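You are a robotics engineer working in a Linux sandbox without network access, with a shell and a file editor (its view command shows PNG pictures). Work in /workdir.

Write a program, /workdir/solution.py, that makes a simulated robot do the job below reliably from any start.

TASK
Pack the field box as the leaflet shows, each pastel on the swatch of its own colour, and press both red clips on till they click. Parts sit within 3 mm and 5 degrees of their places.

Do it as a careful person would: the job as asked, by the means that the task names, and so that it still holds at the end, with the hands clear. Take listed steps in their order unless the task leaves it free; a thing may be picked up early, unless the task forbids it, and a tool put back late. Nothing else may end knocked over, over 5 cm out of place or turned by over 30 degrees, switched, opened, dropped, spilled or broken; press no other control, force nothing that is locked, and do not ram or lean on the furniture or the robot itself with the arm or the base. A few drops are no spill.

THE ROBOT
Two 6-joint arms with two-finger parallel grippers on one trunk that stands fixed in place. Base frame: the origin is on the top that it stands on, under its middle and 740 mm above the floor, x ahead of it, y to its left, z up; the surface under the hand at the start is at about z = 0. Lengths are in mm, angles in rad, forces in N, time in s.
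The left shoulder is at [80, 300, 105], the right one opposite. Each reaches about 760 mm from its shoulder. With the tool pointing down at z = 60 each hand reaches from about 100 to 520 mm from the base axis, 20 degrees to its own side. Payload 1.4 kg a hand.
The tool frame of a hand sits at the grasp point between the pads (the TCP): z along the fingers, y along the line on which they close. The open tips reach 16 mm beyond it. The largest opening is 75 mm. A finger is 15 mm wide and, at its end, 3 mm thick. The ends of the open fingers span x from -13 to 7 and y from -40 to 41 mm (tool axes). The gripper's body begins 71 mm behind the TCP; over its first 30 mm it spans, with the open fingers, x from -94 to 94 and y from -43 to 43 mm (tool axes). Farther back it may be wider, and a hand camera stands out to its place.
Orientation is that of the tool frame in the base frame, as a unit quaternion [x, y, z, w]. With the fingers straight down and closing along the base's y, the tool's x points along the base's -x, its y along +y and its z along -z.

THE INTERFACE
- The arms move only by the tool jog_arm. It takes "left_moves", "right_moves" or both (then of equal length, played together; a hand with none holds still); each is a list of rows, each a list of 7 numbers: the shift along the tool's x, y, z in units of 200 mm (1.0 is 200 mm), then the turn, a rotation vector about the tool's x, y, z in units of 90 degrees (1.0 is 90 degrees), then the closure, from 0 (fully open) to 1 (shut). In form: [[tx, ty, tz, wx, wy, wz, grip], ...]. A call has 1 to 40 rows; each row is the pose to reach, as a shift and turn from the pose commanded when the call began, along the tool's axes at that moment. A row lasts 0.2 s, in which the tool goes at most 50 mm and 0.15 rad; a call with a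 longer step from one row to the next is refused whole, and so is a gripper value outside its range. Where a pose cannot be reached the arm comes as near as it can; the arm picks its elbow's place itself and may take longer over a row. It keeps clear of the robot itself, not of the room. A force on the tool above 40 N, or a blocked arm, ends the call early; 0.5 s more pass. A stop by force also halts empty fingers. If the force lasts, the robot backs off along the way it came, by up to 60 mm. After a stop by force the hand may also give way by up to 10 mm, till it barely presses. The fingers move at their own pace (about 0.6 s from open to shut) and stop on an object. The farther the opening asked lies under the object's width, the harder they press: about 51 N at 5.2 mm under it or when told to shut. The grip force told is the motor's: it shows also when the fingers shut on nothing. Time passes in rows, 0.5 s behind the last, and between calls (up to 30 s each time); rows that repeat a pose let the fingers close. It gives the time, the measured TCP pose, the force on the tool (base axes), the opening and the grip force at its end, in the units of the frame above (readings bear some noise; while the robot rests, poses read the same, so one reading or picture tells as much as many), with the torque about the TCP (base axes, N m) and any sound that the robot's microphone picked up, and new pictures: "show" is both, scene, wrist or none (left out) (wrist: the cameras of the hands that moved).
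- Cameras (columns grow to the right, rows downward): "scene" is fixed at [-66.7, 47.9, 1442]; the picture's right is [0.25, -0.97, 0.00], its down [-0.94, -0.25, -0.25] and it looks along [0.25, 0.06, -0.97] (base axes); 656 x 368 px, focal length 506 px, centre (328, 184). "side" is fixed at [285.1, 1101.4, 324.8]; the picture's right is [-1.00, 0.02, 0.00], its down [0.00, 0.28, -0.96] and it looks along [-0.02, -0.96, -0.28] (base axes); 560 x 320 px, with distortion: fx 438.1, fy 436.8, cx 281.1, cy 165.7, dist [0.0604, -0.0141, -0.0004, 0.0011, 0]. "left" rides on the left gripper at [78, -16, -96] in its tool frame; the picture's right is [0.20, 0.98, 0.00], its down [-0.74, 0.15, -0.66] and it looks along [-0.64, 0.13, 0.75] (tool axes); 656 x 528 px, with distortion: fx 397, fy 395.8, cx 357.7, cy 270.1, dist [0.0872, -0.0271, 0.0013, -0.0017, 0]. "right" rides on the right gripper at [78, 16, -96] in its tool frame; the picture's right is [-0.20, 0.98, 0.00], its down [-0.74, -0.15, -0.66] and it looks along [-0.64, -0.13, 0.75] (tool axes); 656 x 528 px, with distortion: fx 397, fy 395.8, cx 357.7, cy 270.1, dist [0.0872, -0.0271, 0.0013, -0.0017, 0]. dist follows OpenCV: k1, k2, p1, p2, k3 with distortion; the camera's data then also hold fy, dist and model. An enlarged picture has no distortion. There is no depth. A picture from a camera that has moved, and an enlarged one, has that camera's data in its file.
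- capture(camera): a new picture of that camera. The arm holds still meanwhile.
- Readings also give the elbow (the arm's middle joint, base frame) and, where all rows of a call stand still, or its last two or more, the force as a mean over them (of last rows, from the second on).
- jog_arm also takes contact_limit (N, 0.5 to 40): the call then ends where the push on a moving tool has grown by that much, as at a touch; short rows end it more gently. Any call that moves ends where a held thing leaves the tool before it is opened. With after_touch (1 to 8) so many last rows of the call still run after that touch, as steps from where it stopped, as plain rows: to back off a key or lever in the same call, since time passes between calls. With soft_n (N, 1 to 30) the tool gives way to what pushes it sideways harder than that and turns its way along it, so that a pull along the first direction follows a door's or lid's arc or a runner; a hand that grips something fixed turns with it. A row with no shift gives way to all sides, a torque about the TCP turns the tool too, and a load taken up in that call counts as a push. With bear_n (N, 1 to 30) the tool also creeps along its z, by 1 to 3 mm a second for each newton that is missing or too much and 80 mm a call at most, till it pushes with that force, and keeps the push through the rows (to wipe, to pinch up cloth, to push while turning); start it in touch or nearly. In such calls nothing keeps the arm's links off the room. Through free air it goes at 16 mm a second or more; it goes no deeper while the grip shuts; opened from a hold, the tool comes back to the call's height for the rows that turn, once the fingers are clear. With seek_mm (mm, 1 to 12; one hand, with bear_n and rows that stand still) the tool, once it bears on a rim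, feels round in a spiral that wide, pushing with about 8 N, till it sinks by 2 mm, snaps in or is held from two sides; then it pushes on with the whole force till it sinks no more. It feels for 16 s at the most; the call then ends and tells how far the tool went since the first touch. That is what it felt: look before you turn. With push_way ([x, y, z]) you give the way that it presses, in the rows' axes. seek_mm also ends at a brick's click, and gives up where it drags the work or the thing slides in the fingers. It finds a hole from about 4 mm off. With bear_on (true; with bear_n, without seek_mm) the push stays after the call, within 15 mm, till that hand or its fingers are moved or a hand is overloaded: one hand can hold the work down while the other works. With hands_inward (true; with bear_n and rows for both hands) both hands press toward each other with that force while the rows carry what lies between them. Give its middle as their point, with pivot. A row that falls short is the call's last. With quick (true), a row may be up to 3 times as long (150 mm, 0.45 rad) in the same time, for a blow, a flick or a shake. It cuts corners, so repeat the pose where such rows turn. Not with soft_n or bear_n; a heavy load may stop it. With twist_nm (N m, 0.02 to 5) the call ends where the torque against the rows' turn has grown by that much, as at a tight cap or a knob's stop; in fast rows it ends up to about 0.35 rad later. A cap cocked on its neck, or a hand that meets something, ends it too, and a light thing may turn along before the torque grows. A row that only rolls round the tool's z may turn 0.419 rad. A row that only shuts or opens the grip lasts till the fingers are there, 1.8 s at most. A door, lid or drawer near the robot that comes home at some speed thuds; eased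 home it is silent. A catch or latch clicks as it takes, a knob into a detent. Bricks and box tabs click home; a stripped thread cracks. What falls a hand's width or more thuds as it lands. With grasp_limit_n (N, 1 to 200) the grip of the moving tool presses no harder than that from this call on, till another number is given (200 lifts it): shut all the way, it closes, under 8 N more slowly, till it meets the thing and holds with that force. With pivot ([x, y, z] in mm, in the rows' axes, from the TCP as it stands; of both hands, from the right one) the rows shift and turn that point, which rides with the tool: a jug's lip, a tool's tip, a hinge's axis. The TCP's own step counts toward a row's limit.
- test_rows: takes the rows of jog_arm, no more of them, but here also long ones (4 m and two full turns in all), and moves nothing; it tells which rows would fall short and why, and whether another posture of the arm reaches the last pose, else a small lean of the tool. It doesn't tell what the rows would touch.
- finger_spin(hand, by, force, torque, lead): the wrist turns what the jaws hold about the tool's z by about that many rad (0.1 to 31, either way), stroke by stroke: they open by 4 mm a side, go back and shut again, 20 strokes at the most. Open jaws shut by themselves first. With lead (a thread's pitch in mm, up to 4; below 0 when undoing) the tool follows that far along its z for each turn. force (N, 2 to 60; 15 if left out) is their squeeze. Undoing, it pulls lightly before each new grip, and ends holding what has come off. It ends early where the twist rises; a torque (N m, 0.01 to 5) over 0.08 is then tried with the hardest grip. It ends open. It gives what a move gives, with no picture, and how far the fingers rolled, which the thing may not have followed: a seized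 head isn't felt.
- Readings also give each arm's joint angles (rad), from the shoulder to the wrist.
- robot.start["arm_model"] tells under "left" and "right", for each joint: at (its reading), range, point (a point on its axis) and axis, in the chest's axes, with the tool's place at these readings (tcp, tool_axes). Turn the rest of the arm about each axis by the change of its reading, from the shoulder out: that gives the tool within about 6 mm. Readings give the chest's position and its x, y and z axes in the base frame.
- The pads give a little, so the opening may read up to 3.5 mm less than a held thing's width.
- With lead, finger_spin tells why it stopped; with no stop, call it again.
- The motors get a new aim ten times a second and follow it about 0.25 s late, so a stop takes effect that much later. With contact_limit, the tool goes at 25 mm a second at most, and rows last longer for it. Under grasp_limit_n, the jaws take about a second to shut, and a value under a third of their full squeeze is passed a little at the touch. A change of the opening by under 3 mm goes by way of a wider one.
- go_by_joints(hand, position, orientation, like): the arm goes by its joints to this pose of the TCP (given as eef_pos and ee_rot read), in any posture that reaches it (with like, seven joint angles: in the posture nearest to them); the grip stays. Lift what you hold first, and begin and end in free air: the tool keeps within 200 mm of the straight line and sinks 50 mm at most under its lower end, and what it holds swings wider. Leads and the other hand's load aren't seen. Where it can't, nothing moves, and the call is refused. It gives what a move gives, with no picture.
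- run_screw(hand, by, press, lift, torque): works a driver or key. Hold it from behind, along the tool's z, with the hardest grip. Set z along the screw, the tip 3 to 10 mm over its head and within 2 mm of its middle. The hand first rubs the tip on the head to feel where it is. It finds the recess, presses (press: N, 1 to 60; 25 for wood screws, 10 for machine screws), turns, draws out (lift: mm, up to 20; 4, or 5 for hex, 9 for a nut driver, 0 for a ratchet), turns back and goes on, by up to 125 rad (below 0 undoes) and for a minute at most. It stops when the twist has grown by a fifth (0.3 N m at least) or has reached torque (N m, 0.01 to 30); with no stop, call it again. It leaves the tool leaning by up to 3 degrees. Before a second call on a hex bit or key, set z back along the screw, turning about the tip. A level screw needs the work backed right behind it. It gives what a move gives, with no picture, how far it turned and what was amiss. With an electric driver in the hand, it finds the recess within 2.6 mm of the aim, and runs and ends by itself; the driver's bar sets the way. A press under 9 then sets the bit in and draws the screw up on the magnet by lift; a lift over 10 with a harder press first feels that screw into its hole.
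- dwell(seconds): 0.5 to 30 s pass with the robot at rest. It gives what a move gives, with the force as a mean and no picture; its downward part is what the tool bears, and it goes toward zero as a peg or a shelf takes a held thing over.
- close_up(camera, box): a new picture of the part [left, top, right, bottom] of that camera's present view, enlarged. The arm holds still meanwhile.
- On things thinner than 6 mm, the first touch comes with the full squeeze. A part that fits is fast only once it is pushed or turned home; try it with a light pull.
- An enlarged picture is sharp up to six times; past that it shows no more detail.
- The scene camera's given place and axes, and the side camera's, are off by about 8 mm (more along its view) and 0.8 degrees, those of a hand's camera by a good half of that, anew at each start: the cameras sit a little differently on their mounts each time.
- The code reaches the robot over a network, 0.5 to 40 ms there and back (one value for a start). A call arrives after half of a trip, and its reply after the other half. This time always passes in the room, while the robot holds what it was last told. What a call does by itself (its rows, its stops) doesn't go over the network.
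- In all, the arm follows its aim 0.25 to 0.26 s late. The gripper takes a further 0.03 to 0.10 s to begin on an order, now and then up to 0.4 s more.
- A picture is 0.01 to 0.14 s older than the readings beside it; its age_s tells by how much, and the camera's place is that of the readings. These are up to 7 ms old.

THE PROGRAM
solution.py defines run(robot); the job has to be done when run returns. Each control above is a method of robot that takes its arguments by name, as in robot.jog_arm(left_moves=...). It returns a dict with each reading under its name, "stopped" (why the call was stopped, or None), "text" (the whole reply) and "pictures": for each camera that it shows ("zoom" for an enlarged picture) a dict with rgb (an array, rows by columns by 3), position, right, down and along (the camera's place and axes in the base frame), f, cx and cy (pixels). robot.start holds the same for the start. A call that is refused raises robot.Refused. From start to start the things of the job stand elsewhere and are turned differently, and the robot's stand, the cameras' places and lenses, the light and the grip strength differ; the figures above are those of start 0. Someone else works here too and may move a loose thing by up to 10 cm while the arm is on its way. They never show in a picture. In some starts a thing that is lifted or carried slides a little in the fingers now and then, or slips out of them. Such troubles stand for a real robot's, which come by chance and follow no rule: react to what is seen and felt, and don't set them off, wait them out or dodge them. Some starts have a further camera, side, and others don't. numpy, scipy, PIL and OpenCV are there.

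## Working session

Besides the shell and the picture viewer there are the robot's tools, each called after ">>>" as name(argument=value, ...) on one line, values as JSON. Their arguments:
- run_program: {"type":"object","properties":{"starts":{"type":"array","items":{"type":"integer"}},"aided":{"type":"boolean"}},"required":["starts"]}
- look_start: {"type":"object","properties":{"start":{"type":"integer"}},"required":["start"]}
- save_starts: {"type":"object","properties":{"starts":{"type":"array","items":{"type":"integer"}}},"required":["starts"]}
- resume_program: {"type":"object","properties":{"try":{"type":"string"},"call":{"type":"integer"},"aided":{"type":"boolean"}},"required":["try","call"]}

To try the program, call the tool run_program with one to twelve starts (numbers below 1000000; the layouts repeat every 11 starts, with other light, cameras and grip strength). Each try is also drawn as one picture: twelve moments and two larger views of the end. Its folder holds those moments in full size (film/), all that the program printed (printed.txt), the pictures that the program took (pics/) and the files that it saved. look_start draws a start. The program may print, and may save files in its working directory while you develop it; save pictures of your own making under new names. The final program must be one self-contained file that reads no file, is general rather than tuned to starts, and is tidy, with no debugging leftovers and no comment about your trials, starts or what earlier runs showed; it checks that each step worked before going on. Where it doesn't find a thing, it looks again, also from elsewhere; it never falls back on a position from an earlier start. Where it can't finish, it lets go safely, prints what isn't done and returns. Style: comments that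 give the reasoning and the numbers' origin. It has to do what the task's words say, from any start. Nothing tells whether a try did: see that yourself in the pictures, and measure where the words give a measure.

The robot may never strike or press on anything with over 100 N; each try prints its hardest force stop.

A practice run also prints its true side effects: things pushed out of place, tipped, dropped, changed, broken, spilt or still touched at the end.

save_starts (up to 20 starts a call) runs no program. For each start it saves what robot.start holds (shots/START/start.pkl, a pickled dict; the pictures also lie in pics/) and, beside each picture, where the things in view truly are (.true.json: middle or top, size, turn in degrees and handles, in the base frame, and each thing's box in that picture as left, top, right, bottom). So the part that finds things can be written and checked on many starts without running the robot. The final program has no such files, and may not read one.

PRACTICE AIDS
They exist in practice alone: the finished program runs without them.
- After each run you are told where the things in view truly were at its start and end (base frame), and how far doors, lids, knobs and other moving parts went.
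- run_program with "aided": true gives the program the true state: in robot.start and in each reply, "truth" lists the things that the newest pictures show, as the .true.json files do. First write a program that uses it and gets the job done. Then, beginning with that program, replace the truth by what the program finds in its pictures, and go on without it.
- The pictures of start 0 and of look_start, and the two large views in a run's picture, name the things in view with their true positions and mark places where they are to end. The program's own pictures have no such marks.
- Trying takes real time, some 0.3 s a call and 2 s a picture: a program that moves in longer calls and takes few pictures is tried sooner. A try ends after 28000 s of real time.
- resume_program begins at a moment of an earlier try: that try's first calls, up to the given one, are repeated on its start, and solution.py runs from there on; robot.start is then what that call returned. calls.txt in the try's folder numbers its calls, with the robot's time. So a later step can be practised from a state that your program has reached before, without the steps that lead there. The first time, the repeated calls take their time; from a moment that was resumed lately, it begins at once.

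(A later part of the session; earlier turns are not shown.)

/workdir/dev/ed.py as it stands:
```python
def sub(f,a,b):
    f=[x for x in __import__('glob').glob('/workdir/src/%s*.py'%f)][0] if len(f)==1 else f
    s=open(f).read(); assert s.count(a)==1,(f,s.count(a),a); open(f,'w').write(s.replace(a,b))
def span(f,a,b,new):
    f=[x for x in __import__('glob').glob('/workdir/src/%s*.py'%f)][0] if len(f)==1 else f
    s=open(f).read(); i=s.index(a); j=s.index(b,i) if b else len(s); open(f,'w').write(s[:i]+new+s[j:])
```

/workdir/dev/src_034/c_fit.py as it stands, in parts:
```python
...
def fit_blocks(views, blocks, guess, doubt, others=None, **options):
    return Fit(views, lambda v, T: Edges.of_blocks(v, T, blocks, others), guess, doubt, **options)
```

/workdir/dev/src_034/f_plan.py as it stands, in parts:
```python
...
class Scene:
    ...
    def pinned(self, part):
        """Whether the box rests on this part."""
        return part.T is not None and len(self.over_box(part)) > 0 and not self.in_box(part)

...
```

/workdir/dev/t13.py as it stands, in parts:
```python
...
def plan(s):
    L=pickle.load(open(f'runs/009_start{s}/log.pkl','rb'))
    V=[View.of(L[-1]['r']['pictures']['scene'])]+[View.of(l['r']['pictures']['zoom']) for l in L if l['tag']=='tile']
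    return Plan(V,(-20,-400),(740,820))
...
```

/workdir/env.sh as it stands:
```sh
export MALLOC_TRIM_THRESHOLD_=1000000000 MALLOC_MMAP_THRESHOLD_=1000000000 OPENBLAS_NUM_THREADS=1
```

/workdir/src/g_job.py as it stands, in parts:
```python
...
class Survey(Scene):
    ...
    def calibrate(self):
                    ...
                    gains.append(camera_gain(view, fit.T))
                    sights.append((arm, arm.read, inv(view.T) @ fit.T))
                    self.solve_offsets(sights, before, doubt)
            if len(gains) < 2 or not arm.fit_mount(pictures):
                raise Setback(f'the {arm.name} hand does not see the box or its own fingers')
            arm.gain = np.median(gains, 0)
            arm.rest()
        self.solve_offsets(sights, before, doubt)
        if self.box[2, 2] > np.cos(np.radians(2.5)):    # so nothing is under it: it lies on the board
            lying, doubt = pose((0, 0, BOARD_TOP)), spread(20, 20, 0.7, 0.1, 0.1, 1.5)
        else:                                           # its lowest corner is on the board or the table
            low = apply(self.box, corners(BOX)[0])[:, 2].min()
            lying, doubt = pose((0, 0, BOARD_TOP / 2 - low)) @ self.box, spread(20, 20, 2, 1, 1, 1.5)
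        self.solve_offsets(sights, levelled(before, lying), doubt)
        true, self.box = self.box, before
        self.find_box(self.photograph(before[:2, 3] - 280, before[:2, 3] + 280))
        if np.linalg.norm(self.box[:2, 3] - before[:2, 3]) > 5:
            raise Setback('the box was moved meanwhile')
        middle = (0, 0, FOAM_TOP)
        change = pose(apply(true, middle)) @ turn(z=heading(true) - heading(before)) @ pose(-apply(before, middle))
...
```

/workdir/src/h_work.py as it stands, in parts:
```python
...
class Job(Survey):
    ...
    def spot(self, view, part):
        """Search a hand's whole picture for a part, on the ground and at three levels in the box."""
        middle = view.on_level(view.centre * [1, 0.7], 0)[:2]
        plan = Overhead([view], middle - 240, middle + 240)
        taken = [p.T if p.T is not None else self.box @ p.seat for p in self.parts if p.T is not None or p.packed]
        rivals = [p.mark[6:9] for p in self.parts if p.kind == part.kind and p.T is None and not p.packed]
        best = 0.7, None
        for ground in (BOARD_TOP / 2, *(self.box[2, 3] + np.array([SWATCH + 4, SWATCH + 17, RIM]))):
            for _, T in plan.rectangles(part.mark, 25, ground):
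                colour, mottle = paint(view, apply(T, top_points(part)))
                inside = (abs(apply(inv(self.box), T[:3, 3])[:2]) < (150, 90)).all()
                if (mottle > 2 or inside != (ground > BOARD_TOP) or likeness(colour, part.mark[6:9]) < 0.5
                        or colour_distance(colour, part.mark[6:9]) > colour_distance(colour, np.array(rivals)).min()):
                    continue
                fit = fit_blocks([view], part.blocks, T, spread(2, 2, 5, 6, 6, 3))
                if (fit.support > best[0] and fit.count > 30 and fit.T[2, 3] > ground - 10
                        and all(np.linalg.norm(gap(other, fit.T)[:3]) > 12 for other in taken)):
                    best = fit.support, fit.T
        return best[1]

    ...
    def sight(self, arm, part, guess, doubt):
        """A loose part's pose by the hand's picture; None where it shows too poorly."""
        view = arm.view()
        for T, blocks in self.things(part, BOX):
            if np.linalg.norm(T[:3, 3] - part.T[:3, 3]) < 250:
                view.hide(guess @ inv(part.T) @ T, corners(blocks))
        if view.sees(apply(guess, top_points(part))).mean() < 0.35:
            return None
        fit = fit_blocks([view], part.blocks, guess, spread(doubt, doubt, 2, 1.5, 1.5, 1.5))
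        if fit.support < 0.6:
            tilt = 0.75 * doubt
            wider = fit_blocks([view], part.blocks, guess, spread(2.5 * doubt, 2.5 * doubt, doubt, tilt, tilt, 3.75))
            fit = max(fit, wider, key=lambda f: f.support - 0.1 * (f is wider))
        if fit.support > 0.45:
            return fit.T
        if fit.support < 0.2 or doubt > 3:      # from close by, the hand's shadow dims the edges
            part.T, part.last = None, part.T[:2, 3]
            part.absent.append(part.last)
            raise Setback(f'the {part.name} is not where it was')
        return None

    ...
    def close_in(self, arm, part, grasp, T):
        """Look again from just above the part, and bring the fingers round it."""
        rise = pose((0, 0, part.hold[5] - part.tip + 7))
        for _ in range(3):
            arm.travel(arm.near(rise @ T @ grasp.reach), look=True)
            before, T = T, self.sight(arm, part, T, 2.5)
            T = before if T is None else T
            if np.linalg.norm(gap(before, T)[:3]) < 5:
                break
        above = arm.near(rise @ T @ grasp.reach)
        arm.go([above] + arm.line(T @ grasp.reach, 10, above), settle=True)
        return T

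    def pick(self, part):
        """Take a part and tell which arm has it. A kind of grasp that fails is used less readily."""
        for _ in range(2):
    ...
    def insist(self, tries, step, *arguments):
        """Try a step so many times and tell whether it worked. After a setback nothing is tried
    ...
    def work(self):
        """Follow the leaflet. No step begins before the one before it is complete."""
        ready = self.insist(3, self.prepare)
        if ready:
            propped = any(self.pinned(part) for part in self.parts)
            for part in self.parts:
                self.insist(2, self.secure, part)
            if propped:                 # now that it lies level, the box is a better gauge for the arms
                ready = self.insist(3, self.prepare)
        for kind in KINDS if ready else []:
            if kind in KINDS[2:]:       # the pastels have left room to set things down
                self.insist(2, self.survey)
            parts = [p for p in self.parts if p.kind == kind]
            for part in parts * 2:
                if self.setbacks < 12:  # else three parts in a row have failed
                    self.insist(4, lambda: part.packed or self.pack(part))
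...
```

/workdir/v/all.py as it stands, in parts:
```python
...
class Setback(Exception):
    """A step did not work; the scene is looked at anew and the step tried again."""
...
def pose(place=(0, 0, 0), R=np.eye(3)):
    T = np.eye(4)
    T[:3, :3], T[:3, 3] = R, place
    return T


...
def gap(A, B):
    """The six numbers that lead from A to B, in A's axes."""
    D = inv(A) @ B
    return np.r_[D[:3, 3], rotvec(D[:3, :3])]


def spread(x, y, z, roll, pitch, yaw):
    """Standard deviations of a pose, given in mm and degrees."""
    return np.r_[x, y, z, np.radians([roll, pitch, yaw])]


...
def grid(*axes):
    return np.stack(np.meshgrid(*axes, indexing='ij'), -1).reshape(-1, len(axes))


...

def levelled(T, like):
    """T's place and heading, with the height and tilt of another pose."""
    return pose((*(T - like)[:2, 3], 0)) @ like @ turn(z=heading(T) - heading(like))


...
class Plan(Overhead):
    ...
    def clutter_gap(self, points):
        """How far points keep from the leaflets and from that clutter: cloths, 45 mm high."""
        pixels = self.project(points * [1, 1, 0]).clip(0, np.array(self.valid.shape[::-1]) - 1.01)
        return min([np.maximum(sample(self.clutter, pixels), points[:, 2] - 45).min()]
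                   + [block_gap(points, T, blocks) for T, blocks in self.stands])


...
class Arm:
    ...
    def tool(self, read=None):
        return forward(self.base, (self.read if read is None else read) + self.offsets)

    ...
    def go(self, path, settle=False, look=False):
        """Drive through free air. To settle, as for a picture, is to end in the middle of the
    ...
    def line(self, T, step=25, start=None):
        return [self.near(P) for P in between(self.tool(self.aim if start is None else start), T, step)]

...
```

View /workdir/v/r.png

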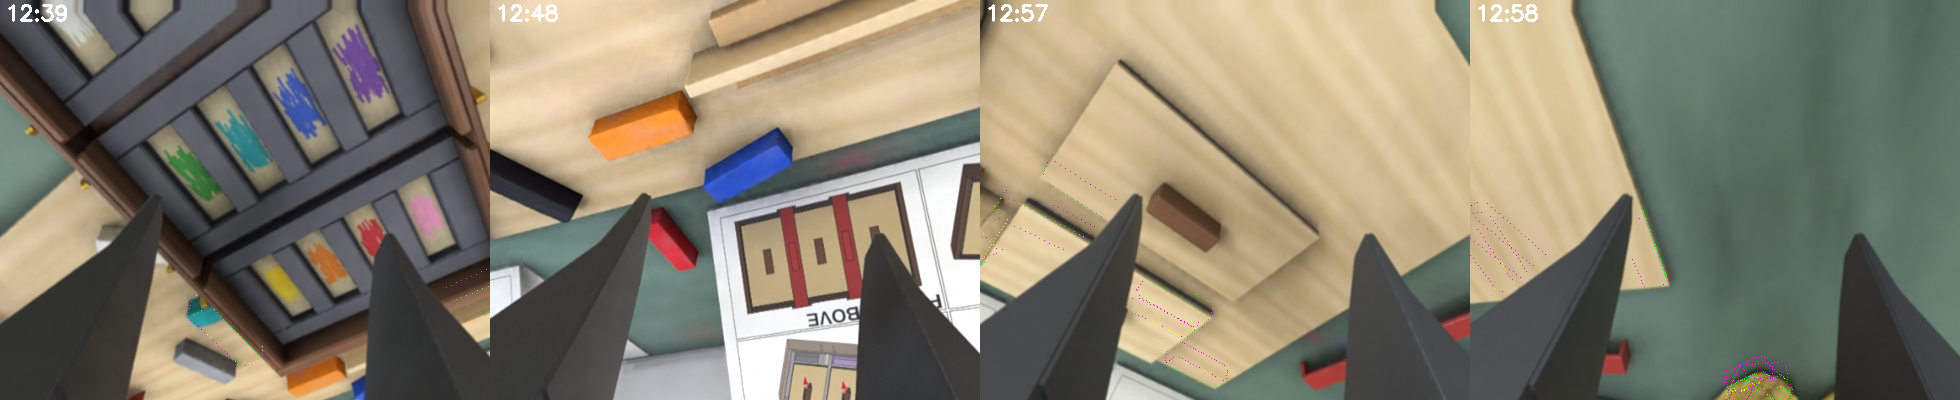

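```bash
cd /workdir/dev; . ../env.sh; cp -r ../src src_035; cat > /tmp/e1.py <<'EOF'
from ed import *
sub('h', """        if fit.support < 0.2 or doubt > 3:      # from close by, the hand's shadow dims the edges
""", """        # From close by the hand's shadow may dim the edges, so a second try makes do with less.
        if fit.support < 0.2 or doubt > 3 or not self.setbacks:
""")
sub('h', """        arm.go([above] + arm.line(T @ grasp.reach, 10, above), settle=True)
        return T
""", """        arm.go([above] + arm.line(T @ grasp.reach, 10, above), settle=True)
        if (arm.tool() - arm.tool(arm.aim))[2, 3] > 7:      # friction leaves it 4 mm short at most
            raise Setback(f'a finger has met something by the {part.name}')
        return T
""")
sub('h', """                if (fit.support > best[0] and fit.count > 30 and fit.T[2, 3] > ground - 10
                        and all(np.linalg.norm(gap(other, fit.T)[:3]) > 12 for other in taken)):
                    best = fit.support, fit.T
""", """                # What lies at a slant outside the box, or amid clutter, is more likely a cloth's fold.
                odd = not inside and (fit.T[2, 2] < np.cos(np.radians(15)) or self.plan.clutter_gap(fit.T[None, :3, 3]) < 1)
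                if (fit.support - 0.2 * odd > best[0] and fit.count > 30 and fit.T[2, 3] > ground - 10
                        and all(np.linalg.norm(gap(other, fit.T)[:3]) > 12 for other in taken)):
                    best = fit.support - 0.2 * odd, fit.T
""")
sub('h', """            propped = any(self.pinned(part) for part in self.parts)
            for part in self.parts:
                self.insist(2, self.secure, part)
""", """            propped = self.box[2, 2] < np.cos(np.radians(2.5)) or any(map(self.pinned, self.parts))
            for part in sorted(self.parts, key=lambda p: p.T is None):      # a propped box may hide some
                self.insist(2, self.secure, part)
""")
EOF
PYTHONPATH=. python3 /tmp/e1.py; cd ..; awk 'length>120' src/*.py | head -20; cat dev/t95.py
```

```text
        detour = np.linalg.norm(spots - self.box[:2, 3], axis=1) + 0.3 * np.linalg.norm(spots - arm.tool()[:2, 3], axis=1)
        for rank, (x, y, yaw) in enumerate((*spot, yaw) for spot in spots[np.argsort(detour)] for yaw in range(0, 180, 30)):
        x = least_squares(misfit, np.zeros(18), x_scale=np.r_[[0.01] * 12, 3, 3, 3, [0.01] * 3], loss='soft_l1', f_scale=2).x
        steps = [(0, height, 0) for height in (*(part.entry + np.linspace(3, -5, 7)), *range(part.entry - 5, 0, -4), -1)]
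                odd = not inside and (fit.T[2, 2] < np.cos(np.radians(15)) or self.plan.clutter_gap(fit.T[None, :3, 3]) < 1)
        places = [start, *sorted(grid([110, 290, 470], np.arange(-340, 641, 196)), key=lambda p: np.linalg.norm(p - start))]
            fit = max(fit, fit_blocks([view], marks, guess, slack, others, start=guess, reach=2), key=lambda f: f.support)
            free = [fit_blocks([view], marks, guess @ pose((0, 0, rise)), spread(doubt + 1, doubt + 1, 4, 2, 2, 1.5), others)
import glob,re,numpy as np
rows=[];poor=[];tot=0
for d in sorted(glob.glob('/workdir/runs/03[1-5]*')):
    T=open(d+'/trace.txt').read().split('\n')
    for k,l in enumerate(T):
        if re.search(r' grip (15|30|45) ',l):
            p=T[k-1]; m=re.search(r'err \((\S+) (\S+) (\S+) \|.*F \[(.*?)\]',p)
            if not m: continue
            e=np.array(m.groups()[:3],float); ok='missed' not in T[k+1]; tot+=1
            rows.append((e[2],np.hypot(*e[:2]),m[4],ok,d[-11:],l[:40]))
            s=[];j=k-2
            while 'fit sight' in T[j]: s.append(float(re.search(r'sup (\S+)',T[j])[1])); j-=1
            a=[x for x in T[max(j-6,0):j] if 'fit sight<approach' in x]
            if not s or max(s)<.45: poor.append((d[-11:],l[:42],s,[re.search(r'sup (\S+)',x)[1] for x in a],ok))
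print(tot,np.percentile([r[0] for r in rows],[0,1,50,99,100]))
for r in sorted(rows,reverse=True)[:8]: print(r)
print(len(poor),'none in view',sum(not p[2] for p in poor))
for p in poor:
    if p[2]: print(p)
```

```bash
cd /workdir/dev; . ../env.sh; grep -n "err" hook.py | head; cat > /tmp/e2.py <<'EOF'
from ed import *
sub('f', """        detour = np.linalg.norm(spots - self.box[:2, 3], axis=1) + 0.3 * np.linalg.norm(spots - arm.tool()[:2, 3], axis=1)
        best = 45, part.origin
        for rank, (x, y, yaw) in enumerate((*spot, yaw) for spot in spots[np.argsort(detour)] for yaw in range(0, 180, 30)):
""", """        from_box, from_hand = (np.linalg.norm(spots - T[:2, 3], axis=1) for T in (self.box, arm.tool()))
        spots, best = spots[np.argsort(from_box + 0.3 * from_hand)], (45, part.origin)
        for rank, (x, y, yaw) in enumerate((*spot, yaw) for spot in spots for yaw in range(0, 180, 30)):
""")
sub('g', """        x = least_squares(misfit, np.zeros(18), x_scale=np.r_[[0.01] * 12, 3, 3, 3, [0.01] * 3], loss='soft_l1', f_scale=2).x
""", """        scale = np.r_[[0.01] * 12, 3, 3, 3, [0.01] * 3]
        x = least_squares(misfit, np.zeros(18), x_scale=scale, loss='soft_l1', f_scale=2).x
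""")
sub('h', """        steps = [(0, height, 0) for height in (*(part.entry + np.linspace(3, -5, 7)), *range(part.entry - 5, 0, -4), -1)]
""", """        heights = *(part.entry + np.linspace(3, -5, 7)), *range(part.entry - 5, 0, -4), -1
        steps = [(0, height, 0) for height in heights]
""")
sub('h', """                odd = not inside and (fit.T[2, 2] < np.cos(np.radians(15)) or self.plan.clutter_gap(fit.T[None, :3, 3]) < 1)
""", """                odd = not inside and (slant(fit.T) > 15 or self.plan.clutter_gap(fit.T[None, :3, 3]) < 1)
""")
sub('h', """        places = [start, *sorted(grid([110, 290, 470], np.arange(-340, 641, 196)), key=lambda p: np.linalg.norm(p - start))]
        for place in places:
""", """        places = grid([110, 290, 470], np.arange(-340, 641, 196))
        for place in [start, *sorted(places, key=lambda p: np.linalg.norm(p - start))]:
""")
sub('h', """            fit = max(fit, fit_blocks([view], marks, guess, slack, others, start=guess, reach=2), key=lambda f: f.support)
        if fit.count > 350 and fit.support < (0.85 if doubt > 2 else 0.7):
            free = [fit_blocks([view], marks, guess @ pose((0, 0, rise)), spread(doubt + 1, doubt + 1, 4, 2, 2, 1.5), others)
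                    for rise in (-4, 0, 4)]
""", """            close = fit_blocks([view], marks, guess, slack, others, start=guess, reach=2)
            fit = max(fit, close, key=lambda f: f.support)
        if fit.count > 350 and fit.support < (0.85 if doubt > 2 else 0.7):
            slack = spread(doubt + 1, doubt + 1, 4, 2, 2, 1.5)
            free = [fit_blocks([view], marks, guess @ pose((0, 0, rise)), slack, others) for rise in (-4, 0, 4)]
""")
sub('h', "propped = self.box[2, 2] < np.cos(np.radians(2.5)) or any(", "propped = slant(self.box) > 2.5 or any(")
sub('g', """        if self.box[2, 2] > np.cos(np.radians(2.5)):    # so nothing is under it: it lies on the board
""", """        if slant(self.box) < 2.5:       # so nothing is under it: it lies on the board
""")
sub('g', """        else:                                           # its lowest corner is on the board or the table
""", """        else:                           # its lowest corner is on the board or the table
""")
sub('a', '''def levelled(T, like):''', '''def slant(T):
    """By how many degrees T's z axis leans."""
    return np.degrees(np.arccos(np.clip(T[2, 2], -1, 1)))


def levelled(T, like):''')
EOF
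PYTHONPATH=. python3 /tmp/e2.py; cd ..; awk 'length>120' src/*.py | head; ./build.sh ""; cat src/c_fit.py
```

```text
44:        _p(s.name[0],_who(),'n%d'%len(path),'at',T[:3,3].round(),'err',_six(np.r_[T[:3,3]-G[:3,3],rotvec(T[:3,:3]@G[:3,:3].T)]),'F',np.round(R[s.name+'_contact_force']),'w%.1f'%s.opening,'t%.0f'%R['time_s'],*snd)
2078 solution.py
# ---------------------------------------------------------------- fitting models to pictures

class View:
    """A picture without lens distortion, and the pose T of its camera."""

    def __init__(self, image, focal, centre, T, valid, gain=1.0):
        self.focal, self.centre = np.array(focal, float), np.array(centre, float)
        self.T, self.raw, self.valid, self.gain = T, image, valid, gain
        self.image = cv2.GaussianBlur(image / np.float32(gain), (0, 0), 0.7)    # against grain
        self.solids = []        # whatever hides the scene, as half-spaces in the camera's frame

    @classmethod
    def of(cls, picture, T=None, gain=1.0):
        image = picture['rgb']
        valid = np.ones(image.shape[:2], np.uint8)
        focal = picture['f'], picture.get('fy', picture['f'])
        centre = picture['cx'] - 0.5, picture['cy'] - 0.5       # OpenCV counts pixel middles
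        if 'dist' in picture:
            K = np.array([[focal[0], 0, centre[0]], [0, focal[1], centre[1]], [0, 0, 1]])
            maps = cv2.initUndistortRectifyMap(K, np.array(picture['dist'], float), None, K,
                                               valid.shape[::-1], cv2.CV_32FC1)
            image = cv2.remap(image, *maps, cv2.INTER_CUBIC, borderMode=cv2.BORDER_REPLICATE)
            valid = cv2.remap(valid, *maps, cv2.INTER_NEAREST)
        return cls(image, focal, centre, camera_pose(picture) if T is None else T, valid, gain)

    def project(self, points):
        p = apply(inv(self.T), points)
        return p[..., :2] / np.maximum(p[..., 2:], 1) * self.focal + self.centre

    def rays(self, pixels):
        xy = (np.asarray(pixels, float) - self.centre) / self.focal
        return np.concatenate([xy, np.ones_like(xy[..., :1])], -1) @ self.T[:3, :3].T

    def on_level(self, pixels, z):
        d = self.rays(pixels)
        return self.T[:3, 3] + d * (z - self.T[2, 3]) / np.minimum(d[..., 2:], -1e-3)

    def colours(self, pixels):
        return sample(self.image, pixels)

    def hide(self, T, solids):
        """From now on skip what lies behind these convex pieces, given in the frame T."""
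        self.solids += [ConvexHull(apply(inv(self.T) @ T, s)).equations for s in solids]

    def sees(self, points, margin=1.0):
        seen = sample(self.valid, self.project(points), cv2.INTER_NEAREST) > 0
        p = apply(inv(self.T), points)
        for planes in self.solids:
            rate = p @ planes[:, :3].T
            t = (margin - planes[:, 3]) / np.where(abs(rate) < 1e-9, 1e-9, rate)
            enter = np.where(rate < 0, t, 0).max(1)
            seen &= enter > np.where(rate >= 0, t, 1).min(1).clip(max=1)
        return seen & (p[:, 2] > 20)


def camera_pose(picture):
    U, _, V = np.linalg.svd(np.c_[picture['right'], picture['down'], picture['along']])
    return pose(picture['position'], U @ V)


def sample(image, pixels, mode=cv2.INTER_LINEAR):
    """The image's values at any array of pixels; 0 outside of it."""
    pixels = np.asarray(pixels, np.float32)
    shape = pixels.shape[:-1] + image.shape[2:]
    if not pixels.size:
        return np.zeros(shape, image.dtype)
    rows = pixels.reshape(-1, pixels.shape[-2] if pixels.ndim > 2 else 1, 2)
    return cv2.remap(image, rows, None, mode).reshape(shape)


def cast(blocks, eye, points):
    """For the rays from the eye through the points: the block hit first (-1: none), and
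    the colour seen there, with upright faces at 0.6 of a top face's brightness."""
    d = points - eye
    slope = (1 / np.where(abs(d) < 1e-9, 1e-9, d)).T
    depth, which, top = np.full(len(d), np.inf), np.full(len(d), -1), np.zeros(len(d), bool)
    for k, b in enumerate(blocks):
        low, high = (b[:3] - eye)[:, None] * slope, (b[3:6] - eye)[:, None] * slope
        near = np.minimum(low, high)
        enter = near.max(0)
        hit = (enter <= np.maximum(low, high).min(0)) & (enter > 0) & (enter < depth)
        depth[hit], which[hit], top[hit] = enter[hit], k, near[2, hit] == enter[hit]
    return which, blocks[which, 6:9] * np.where(top, 1, 0.6)[:, None]


def likeness(seen, colour):
    """1 where a colour seen could be this one, shaded or with some glare; toward 0 where not."""
    colour = np.asarray(colour, np.float32)
    hue, tint = (c - c.mean(-1, keepdims=True) for c in (seen, colour))
    level = (seen.mean(-1) + 10) / (colour.mean(-1) + 10)
    shade = level.clip(0.4, 1.4)
    size = np.linalg.norm(tint, axis=-1)
    share = ((hue * tint).sum(-1) / (size ** 2 + 1)).clip(0.55 * shade.clip(max=1), 1.3 * shade)
    off = np.linalg.norm(hue - share[..., None] * tint, axis=-1)
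    allowed = 4 + shade * (0.09 * colour.mean(-1) + 0.14 * size)
    return 1 / (1 + (off / allowed) ** 4 + (np.log(level / shade) / 0.35) ** 2)


class Edges:
    """Points on the edges of a model that a view should show, with the colours on both sides."""

    def __init__(self, view, T, points, along, outward, inner, outer):
        keep = view.sees(apply(T, points + outward)) & view.sees(apply(T, points - outward))
        self.view = view
        self.points, self.along, self.outward = points[keep], along[keep], outward[keep]
        self.inner, self.outer = inner[keep], outer[keep]       # outer is nan where not known

    @classmethod
    def of_blocks(cls, view, T, blocks, others=None):
        """The blocks' edges every 3 mm; `others` hide and back them but are not fitted. A lone
        thin block's short edges get more points, as nothing else tells where it ends."""
        eye = apply(inv(T), view.T[:3, 3])
        rows = []
        for k, b in enumerate(blocks):
            for axis in range(3):
                half = (b[3 + axis] - b[axis]) / 2 - b[9] - 1
                count = max(int(half / 1.5), 7 * (len(blocks) == 1 and half < 3))
                steps = ((np.arange(count) + 0.5) / max(count, 1) * 2 - 1) * half
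                rows.append(grid([k], [axis], [-1, 1], [-1, 1], steps))
        k, axis, s1, s2, step = np.vstack(rows).T
        k, axis = k.astype(int), axis.astype(int)
        b, along = blocks[k], np.eye(3)[axis]
        n1, n2 = np.eye(3)[(axis + 1) % 3] * s1[:, None], np.eye(3)[(axis + 2) % 3] * s2[:, None]
        radius = b[:, 9:]
        core = (b[:, :3] + b[:, 3:6]) / 2 + along * step[:, None]
        core += ((b[:, 3:6] - b[:, :3]) / 2 - radius) * (n1 + n2)
        front1, front2 = (((eye - core) * n).sum(1, keepdims=True) > radius for n in (n1, n2))
        outward = unit(np.cross(along, eye - core))
        outward *= np.sign((outward * np.where(front1, n2, n1)).sum(1, keepdims=True))
        # A rounded edge shows at its middle between two faces in view, else at its outline.
        points = core + radius * np.where(front1 & front2, (n1 + n2) / np.sqrt(2), outward)
        keep = (front1 | front2)[:, 0]
        keep[keep] = view.sees(apply(T, points[keep]))
        k, points, along, outward, radius = (a[keep] for a in (k, points, along, outward, radius))

        scene = blocks if others is None else np.vstack([blocks, others])
        pixel = np.linalg.norm(points - eye, axis=1, keepdims=True) / view.focal[0]
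        keep = cast(scene, eye, points - outward * 0.05)[0] == k
        points, along, outward, radius, pixel = (a[keep] for a in (points, along, outward, radius, pixel))
        inner = cast(scene, eye, points - outward * 1.6 * pixel)[1]
        behind, outer = cast(scene, eye, points + outward * (1.6 * pixel + 0.42 * radius))
        keep = (behind < 0) | (np.linalg.norm(outer - inner, axis=1) > 20)
        outer[behind < 0] = np.nan
        return cls(view, T, *(a[keep] for a in (points, along, outward, inner, outer)))

    def scan(self, T, reach):
        """Rate the places up to `reach` mm to both sides of each point as its edge (0 to 1)."""
        view, R = self.view, T[:3, :3]
        points = apply(T, self.points)
        self.at = view.project(points)
        tangent = unit(view.project(points + 0.1 * self.along @ R.T) - self.at)
        self.normal = tangent[:, ::-1] * [-1, 1]
        rate = ((view.project(points + 0.1 * self.outward @ R.T) - self.at) * self.normal).sum(1)
        self.normal *= np.sign(rate)[:, None]
        self.scale = abs(rate) * 10                                     # pixels per mm
        n = int(2 * reach * np.median(self.scale)) + 2
        self.offsets = np.arange(-n, n + 1) / 2                         # half-pixel steps
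        line = self.at[:, None] + np.arange(-n - 5, n + 6)[:, None] / 2 * self.normal[:, None]
        seen = sum(view.colours(line + a * tangent[:, None]) for a in (-1.5, 0, 1.5)) / 3
        step = seen[:, 7:-3] - seen[:, 3:-7]
        known = ~np.isnan(self.outer[:, 0])
        self.strength = np.empty(step.shape[:2], np.float32)
        # Between two known colours the step must go the right way; against an unknown
        # background, the inner side must have the part's colour and the outer rather not.
        change = (self.outer - self.inner)[known]
        full = np.linalg.norm(change, axis=1, keepdims=True).clip(40, 110) * 0.3
        self.strength[known] = (step[known] * unit(change)[:, None]).sum(2).clip(0) / full
        like = likeness(seen[~known], self.inner[~known, None])
        self.strength[~known] = (np.linalg.norm(step[~known], axis=2) / 18
                                 * like[:, :-10] * (1 - 0.5 * like[:, 10:]))
        inside = sample(view.valid, line, cv2.INTER_NEAREST)
        self.strength *= inside[:, :-10] * inside[:, 10:]

    def match(self, T, reach):
        """The plane through the camera and the best edge near each point, and a weight."""
        self.scan(T, reach)
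        s, index = self.strength, np.arange(len(self.at))
        peak = (s[:, 1:-1] >= s[:, :-2]) & (s[:, 1:-1] > s[:, 2:])
        near = np.exp(-(self.offsets[1:-1] / (reach * self.scale[:, None] + 1)) ** 2)
        merit = peak * s[:, 1:-1].clip(max=1.5) * near
        k = merit.argmax(1) + 1
        before, best, after = s[index, k - 1], s[index, k], s[index, k + 1]
        offset = self.offsets[k] + ((before - after) / (before - 2 * best + after - 1e-9) / 4).clip(-1, 1)
        rays = self.view.rays(self.at + offset[:, None] * self.normal)
        self.planes = unit(np.cross(rays, self.along @ T[:3, :3].T))
        self.weight = (merit.max(1) > 0) * ((best - 0.2) / 0.6).clip(0, 1)

    def misses(self, T):
        return ((apply(T, self.points) - self.view.T[:3, 3]) * self.planes).sum(1)


class Fit:
    """The pose T of a model that best explains the edges in some views, near a guess.

    `edges` gives the model's Edges for a view and a pose. `doubt` holds the standard deviations
    of the guess in the model's own axes. `support` is the share of the edges that were found
    where they should be; `sure` is the inverse covariance that the views alone give.
    """

    def __init__(self, views, edges, guess, doubt, start=None, reach=4.0, normal=2):
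        self.T = guess if start is None else start
        self.support, self.count, self.sure = 0.0, 0, np.zeros((6, 6))
        for stage, width in enumerate([reach * 0.7 ** k for k in range(9) if reach * 0.7 ** k > 1] + [0.8]):
            if stage % 3 == 0:
                self.sets = [e for e in (edges(v, self.T) for v in views) if len(e.points) > 3]
                if not self.sets:
                    return
                if stage == 0 and start is None:
                    self.T = self.search(doubt, normal)
            for e in self.sets:
                e.match(self.T, width)
            for _ in range(3):
                self.improve(guess, doubt, width / 2)
        found = np.concatenate([e.weight * (abs(e.misses(self.T)) < 0.5 + 0.7 / e.scale) for e in self.sets])
        self.support, self.count = found.mean(), len(found)

    def search(self, doubt, normal):
        """Try all shifts and turns within 2.5 deviations in the plane across one of the model's
        axes: the ground's plane for a part that lies, the pads' plane for one that is held."""
        e = self.sets[0]
        lever = np.r_[1, 1, 1, np.linalg.norm(np.cross(e.points[:, None], np.eye(3)), axis=2).max(0)]
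        ways = [(normal + 1) % 3, (normal + 2) % 3, normal + 3]
        span = 2.5 * (doubt * lever)[ways]
        pitch = max(1.0, span.max() / 9)
        tries = grid(*(np.arange(-(s // pitch), s // pitch + 1) * pitch for s in span)) / lever[ways]
        e.scan(self.T, np.hypot(*span[:2]) + span[2] / 2)
        pick = slice(None, None, len(e.points) // 300 + 1)
        width = int(pitch * np.median(e.scale)) * 2 + 1
        merit = cv2.blur(cv2.dilate(e.strength[pick].clip(max=1), np.ones((1, width))), (width, 1))
        rates = np.c_[e.outward, np.cross(e.points, e.outward)][:, ways] * e.scale[:, None] * 2
        columns = (tries @ rates[pick].T + len(e.offsets) / 2).astype(int).clip(0, len(e.offsets) - 1)
        score = merit[np.arange(len(merit)), columns].mean(1)
        step = np.zeros(6)
        step[ways] = tries[(score - 0.004 * ((tries / doubt[ways]) ** 2).sum(1)).argmax()]
        return self.T @ nudge(step)

    def improve(self, guess, doubt, tolerance):
        """One robust Gauss-Newton step. A point counts as good to 0.7 mm, although it is found
        far more finely, because neighbours share the model's errors."""
        self.sure, pull = np.zeros((6, 6)), np.zeros(6)
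        for e in self.sets:
            miss, normals = e.misses(self.T), e.planes @ self.T[:3, :3]
            J = np.c_[normals, np.cross(e.points, normals)]
            weight = e.weight / (1 + (miss / tolerance) ** 2) / 0.7 ** 2
            self.sure += J.T @ (J * weight[:, None])
            pull -= J.T @ (weight * miss)
        pull += gap(self.T, guess) / doubt ** 2
        self.T = self.T @ nudge(np.linalg.solve(self.sure + np.diag(doubt ** -2.0), pull))


def fit_blocks(views, blocks, guess, doubt, others=None, **options):
    return Fit(views, lambda v, T: Edges.of_blocks(v, T, blocks, others), guess, doubt, **options)
```

```bash
cd /workdir; sed -n 36,50p dev/hook.py
```

```text
        _p('  fit',_who(),'sup %.2f n%d'%(f.support,f.count),'d',_six(gap(guess,f.T)),'sd',_six(sd),'t%.1f'%(_tm.process_time()-t))
    return f
_dr=Arm.drive
def _drive(s,path,look=False):
    try: _dr(s,path,look)
    finally:
        T=s.tool(); G=s.tool(path[-1]); R=s.reply
        snd=['HEARD '+str(R['heard'])] if 'heard' in R else []
        _p(s.name[0],_who(),'n%d'%len(path),'at',T[:3,3].round(),'err',_six(np.r_[T[:3,3]-G[:3,3],rotvec(T[:3,:3]@G[:3,:3].T)]),'F',np.round(R[s.name+'_contact_force']),'w%.1f'%s.opening,'t%.0f'%R['time_s'],*snd)
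Arm.drive=_drive
_gr=Arm.grip
def _grip(s,force=None):
    _gr(s,force); _p(s.name[0],'grip',force,'at',s.tool()[:3,3].round(),'w%.1f'%s.opening,'f%.0f'%s.reply[s.name+'_gripper_force'])
Arm.grip=_grip
_re=Arm.reaches
```

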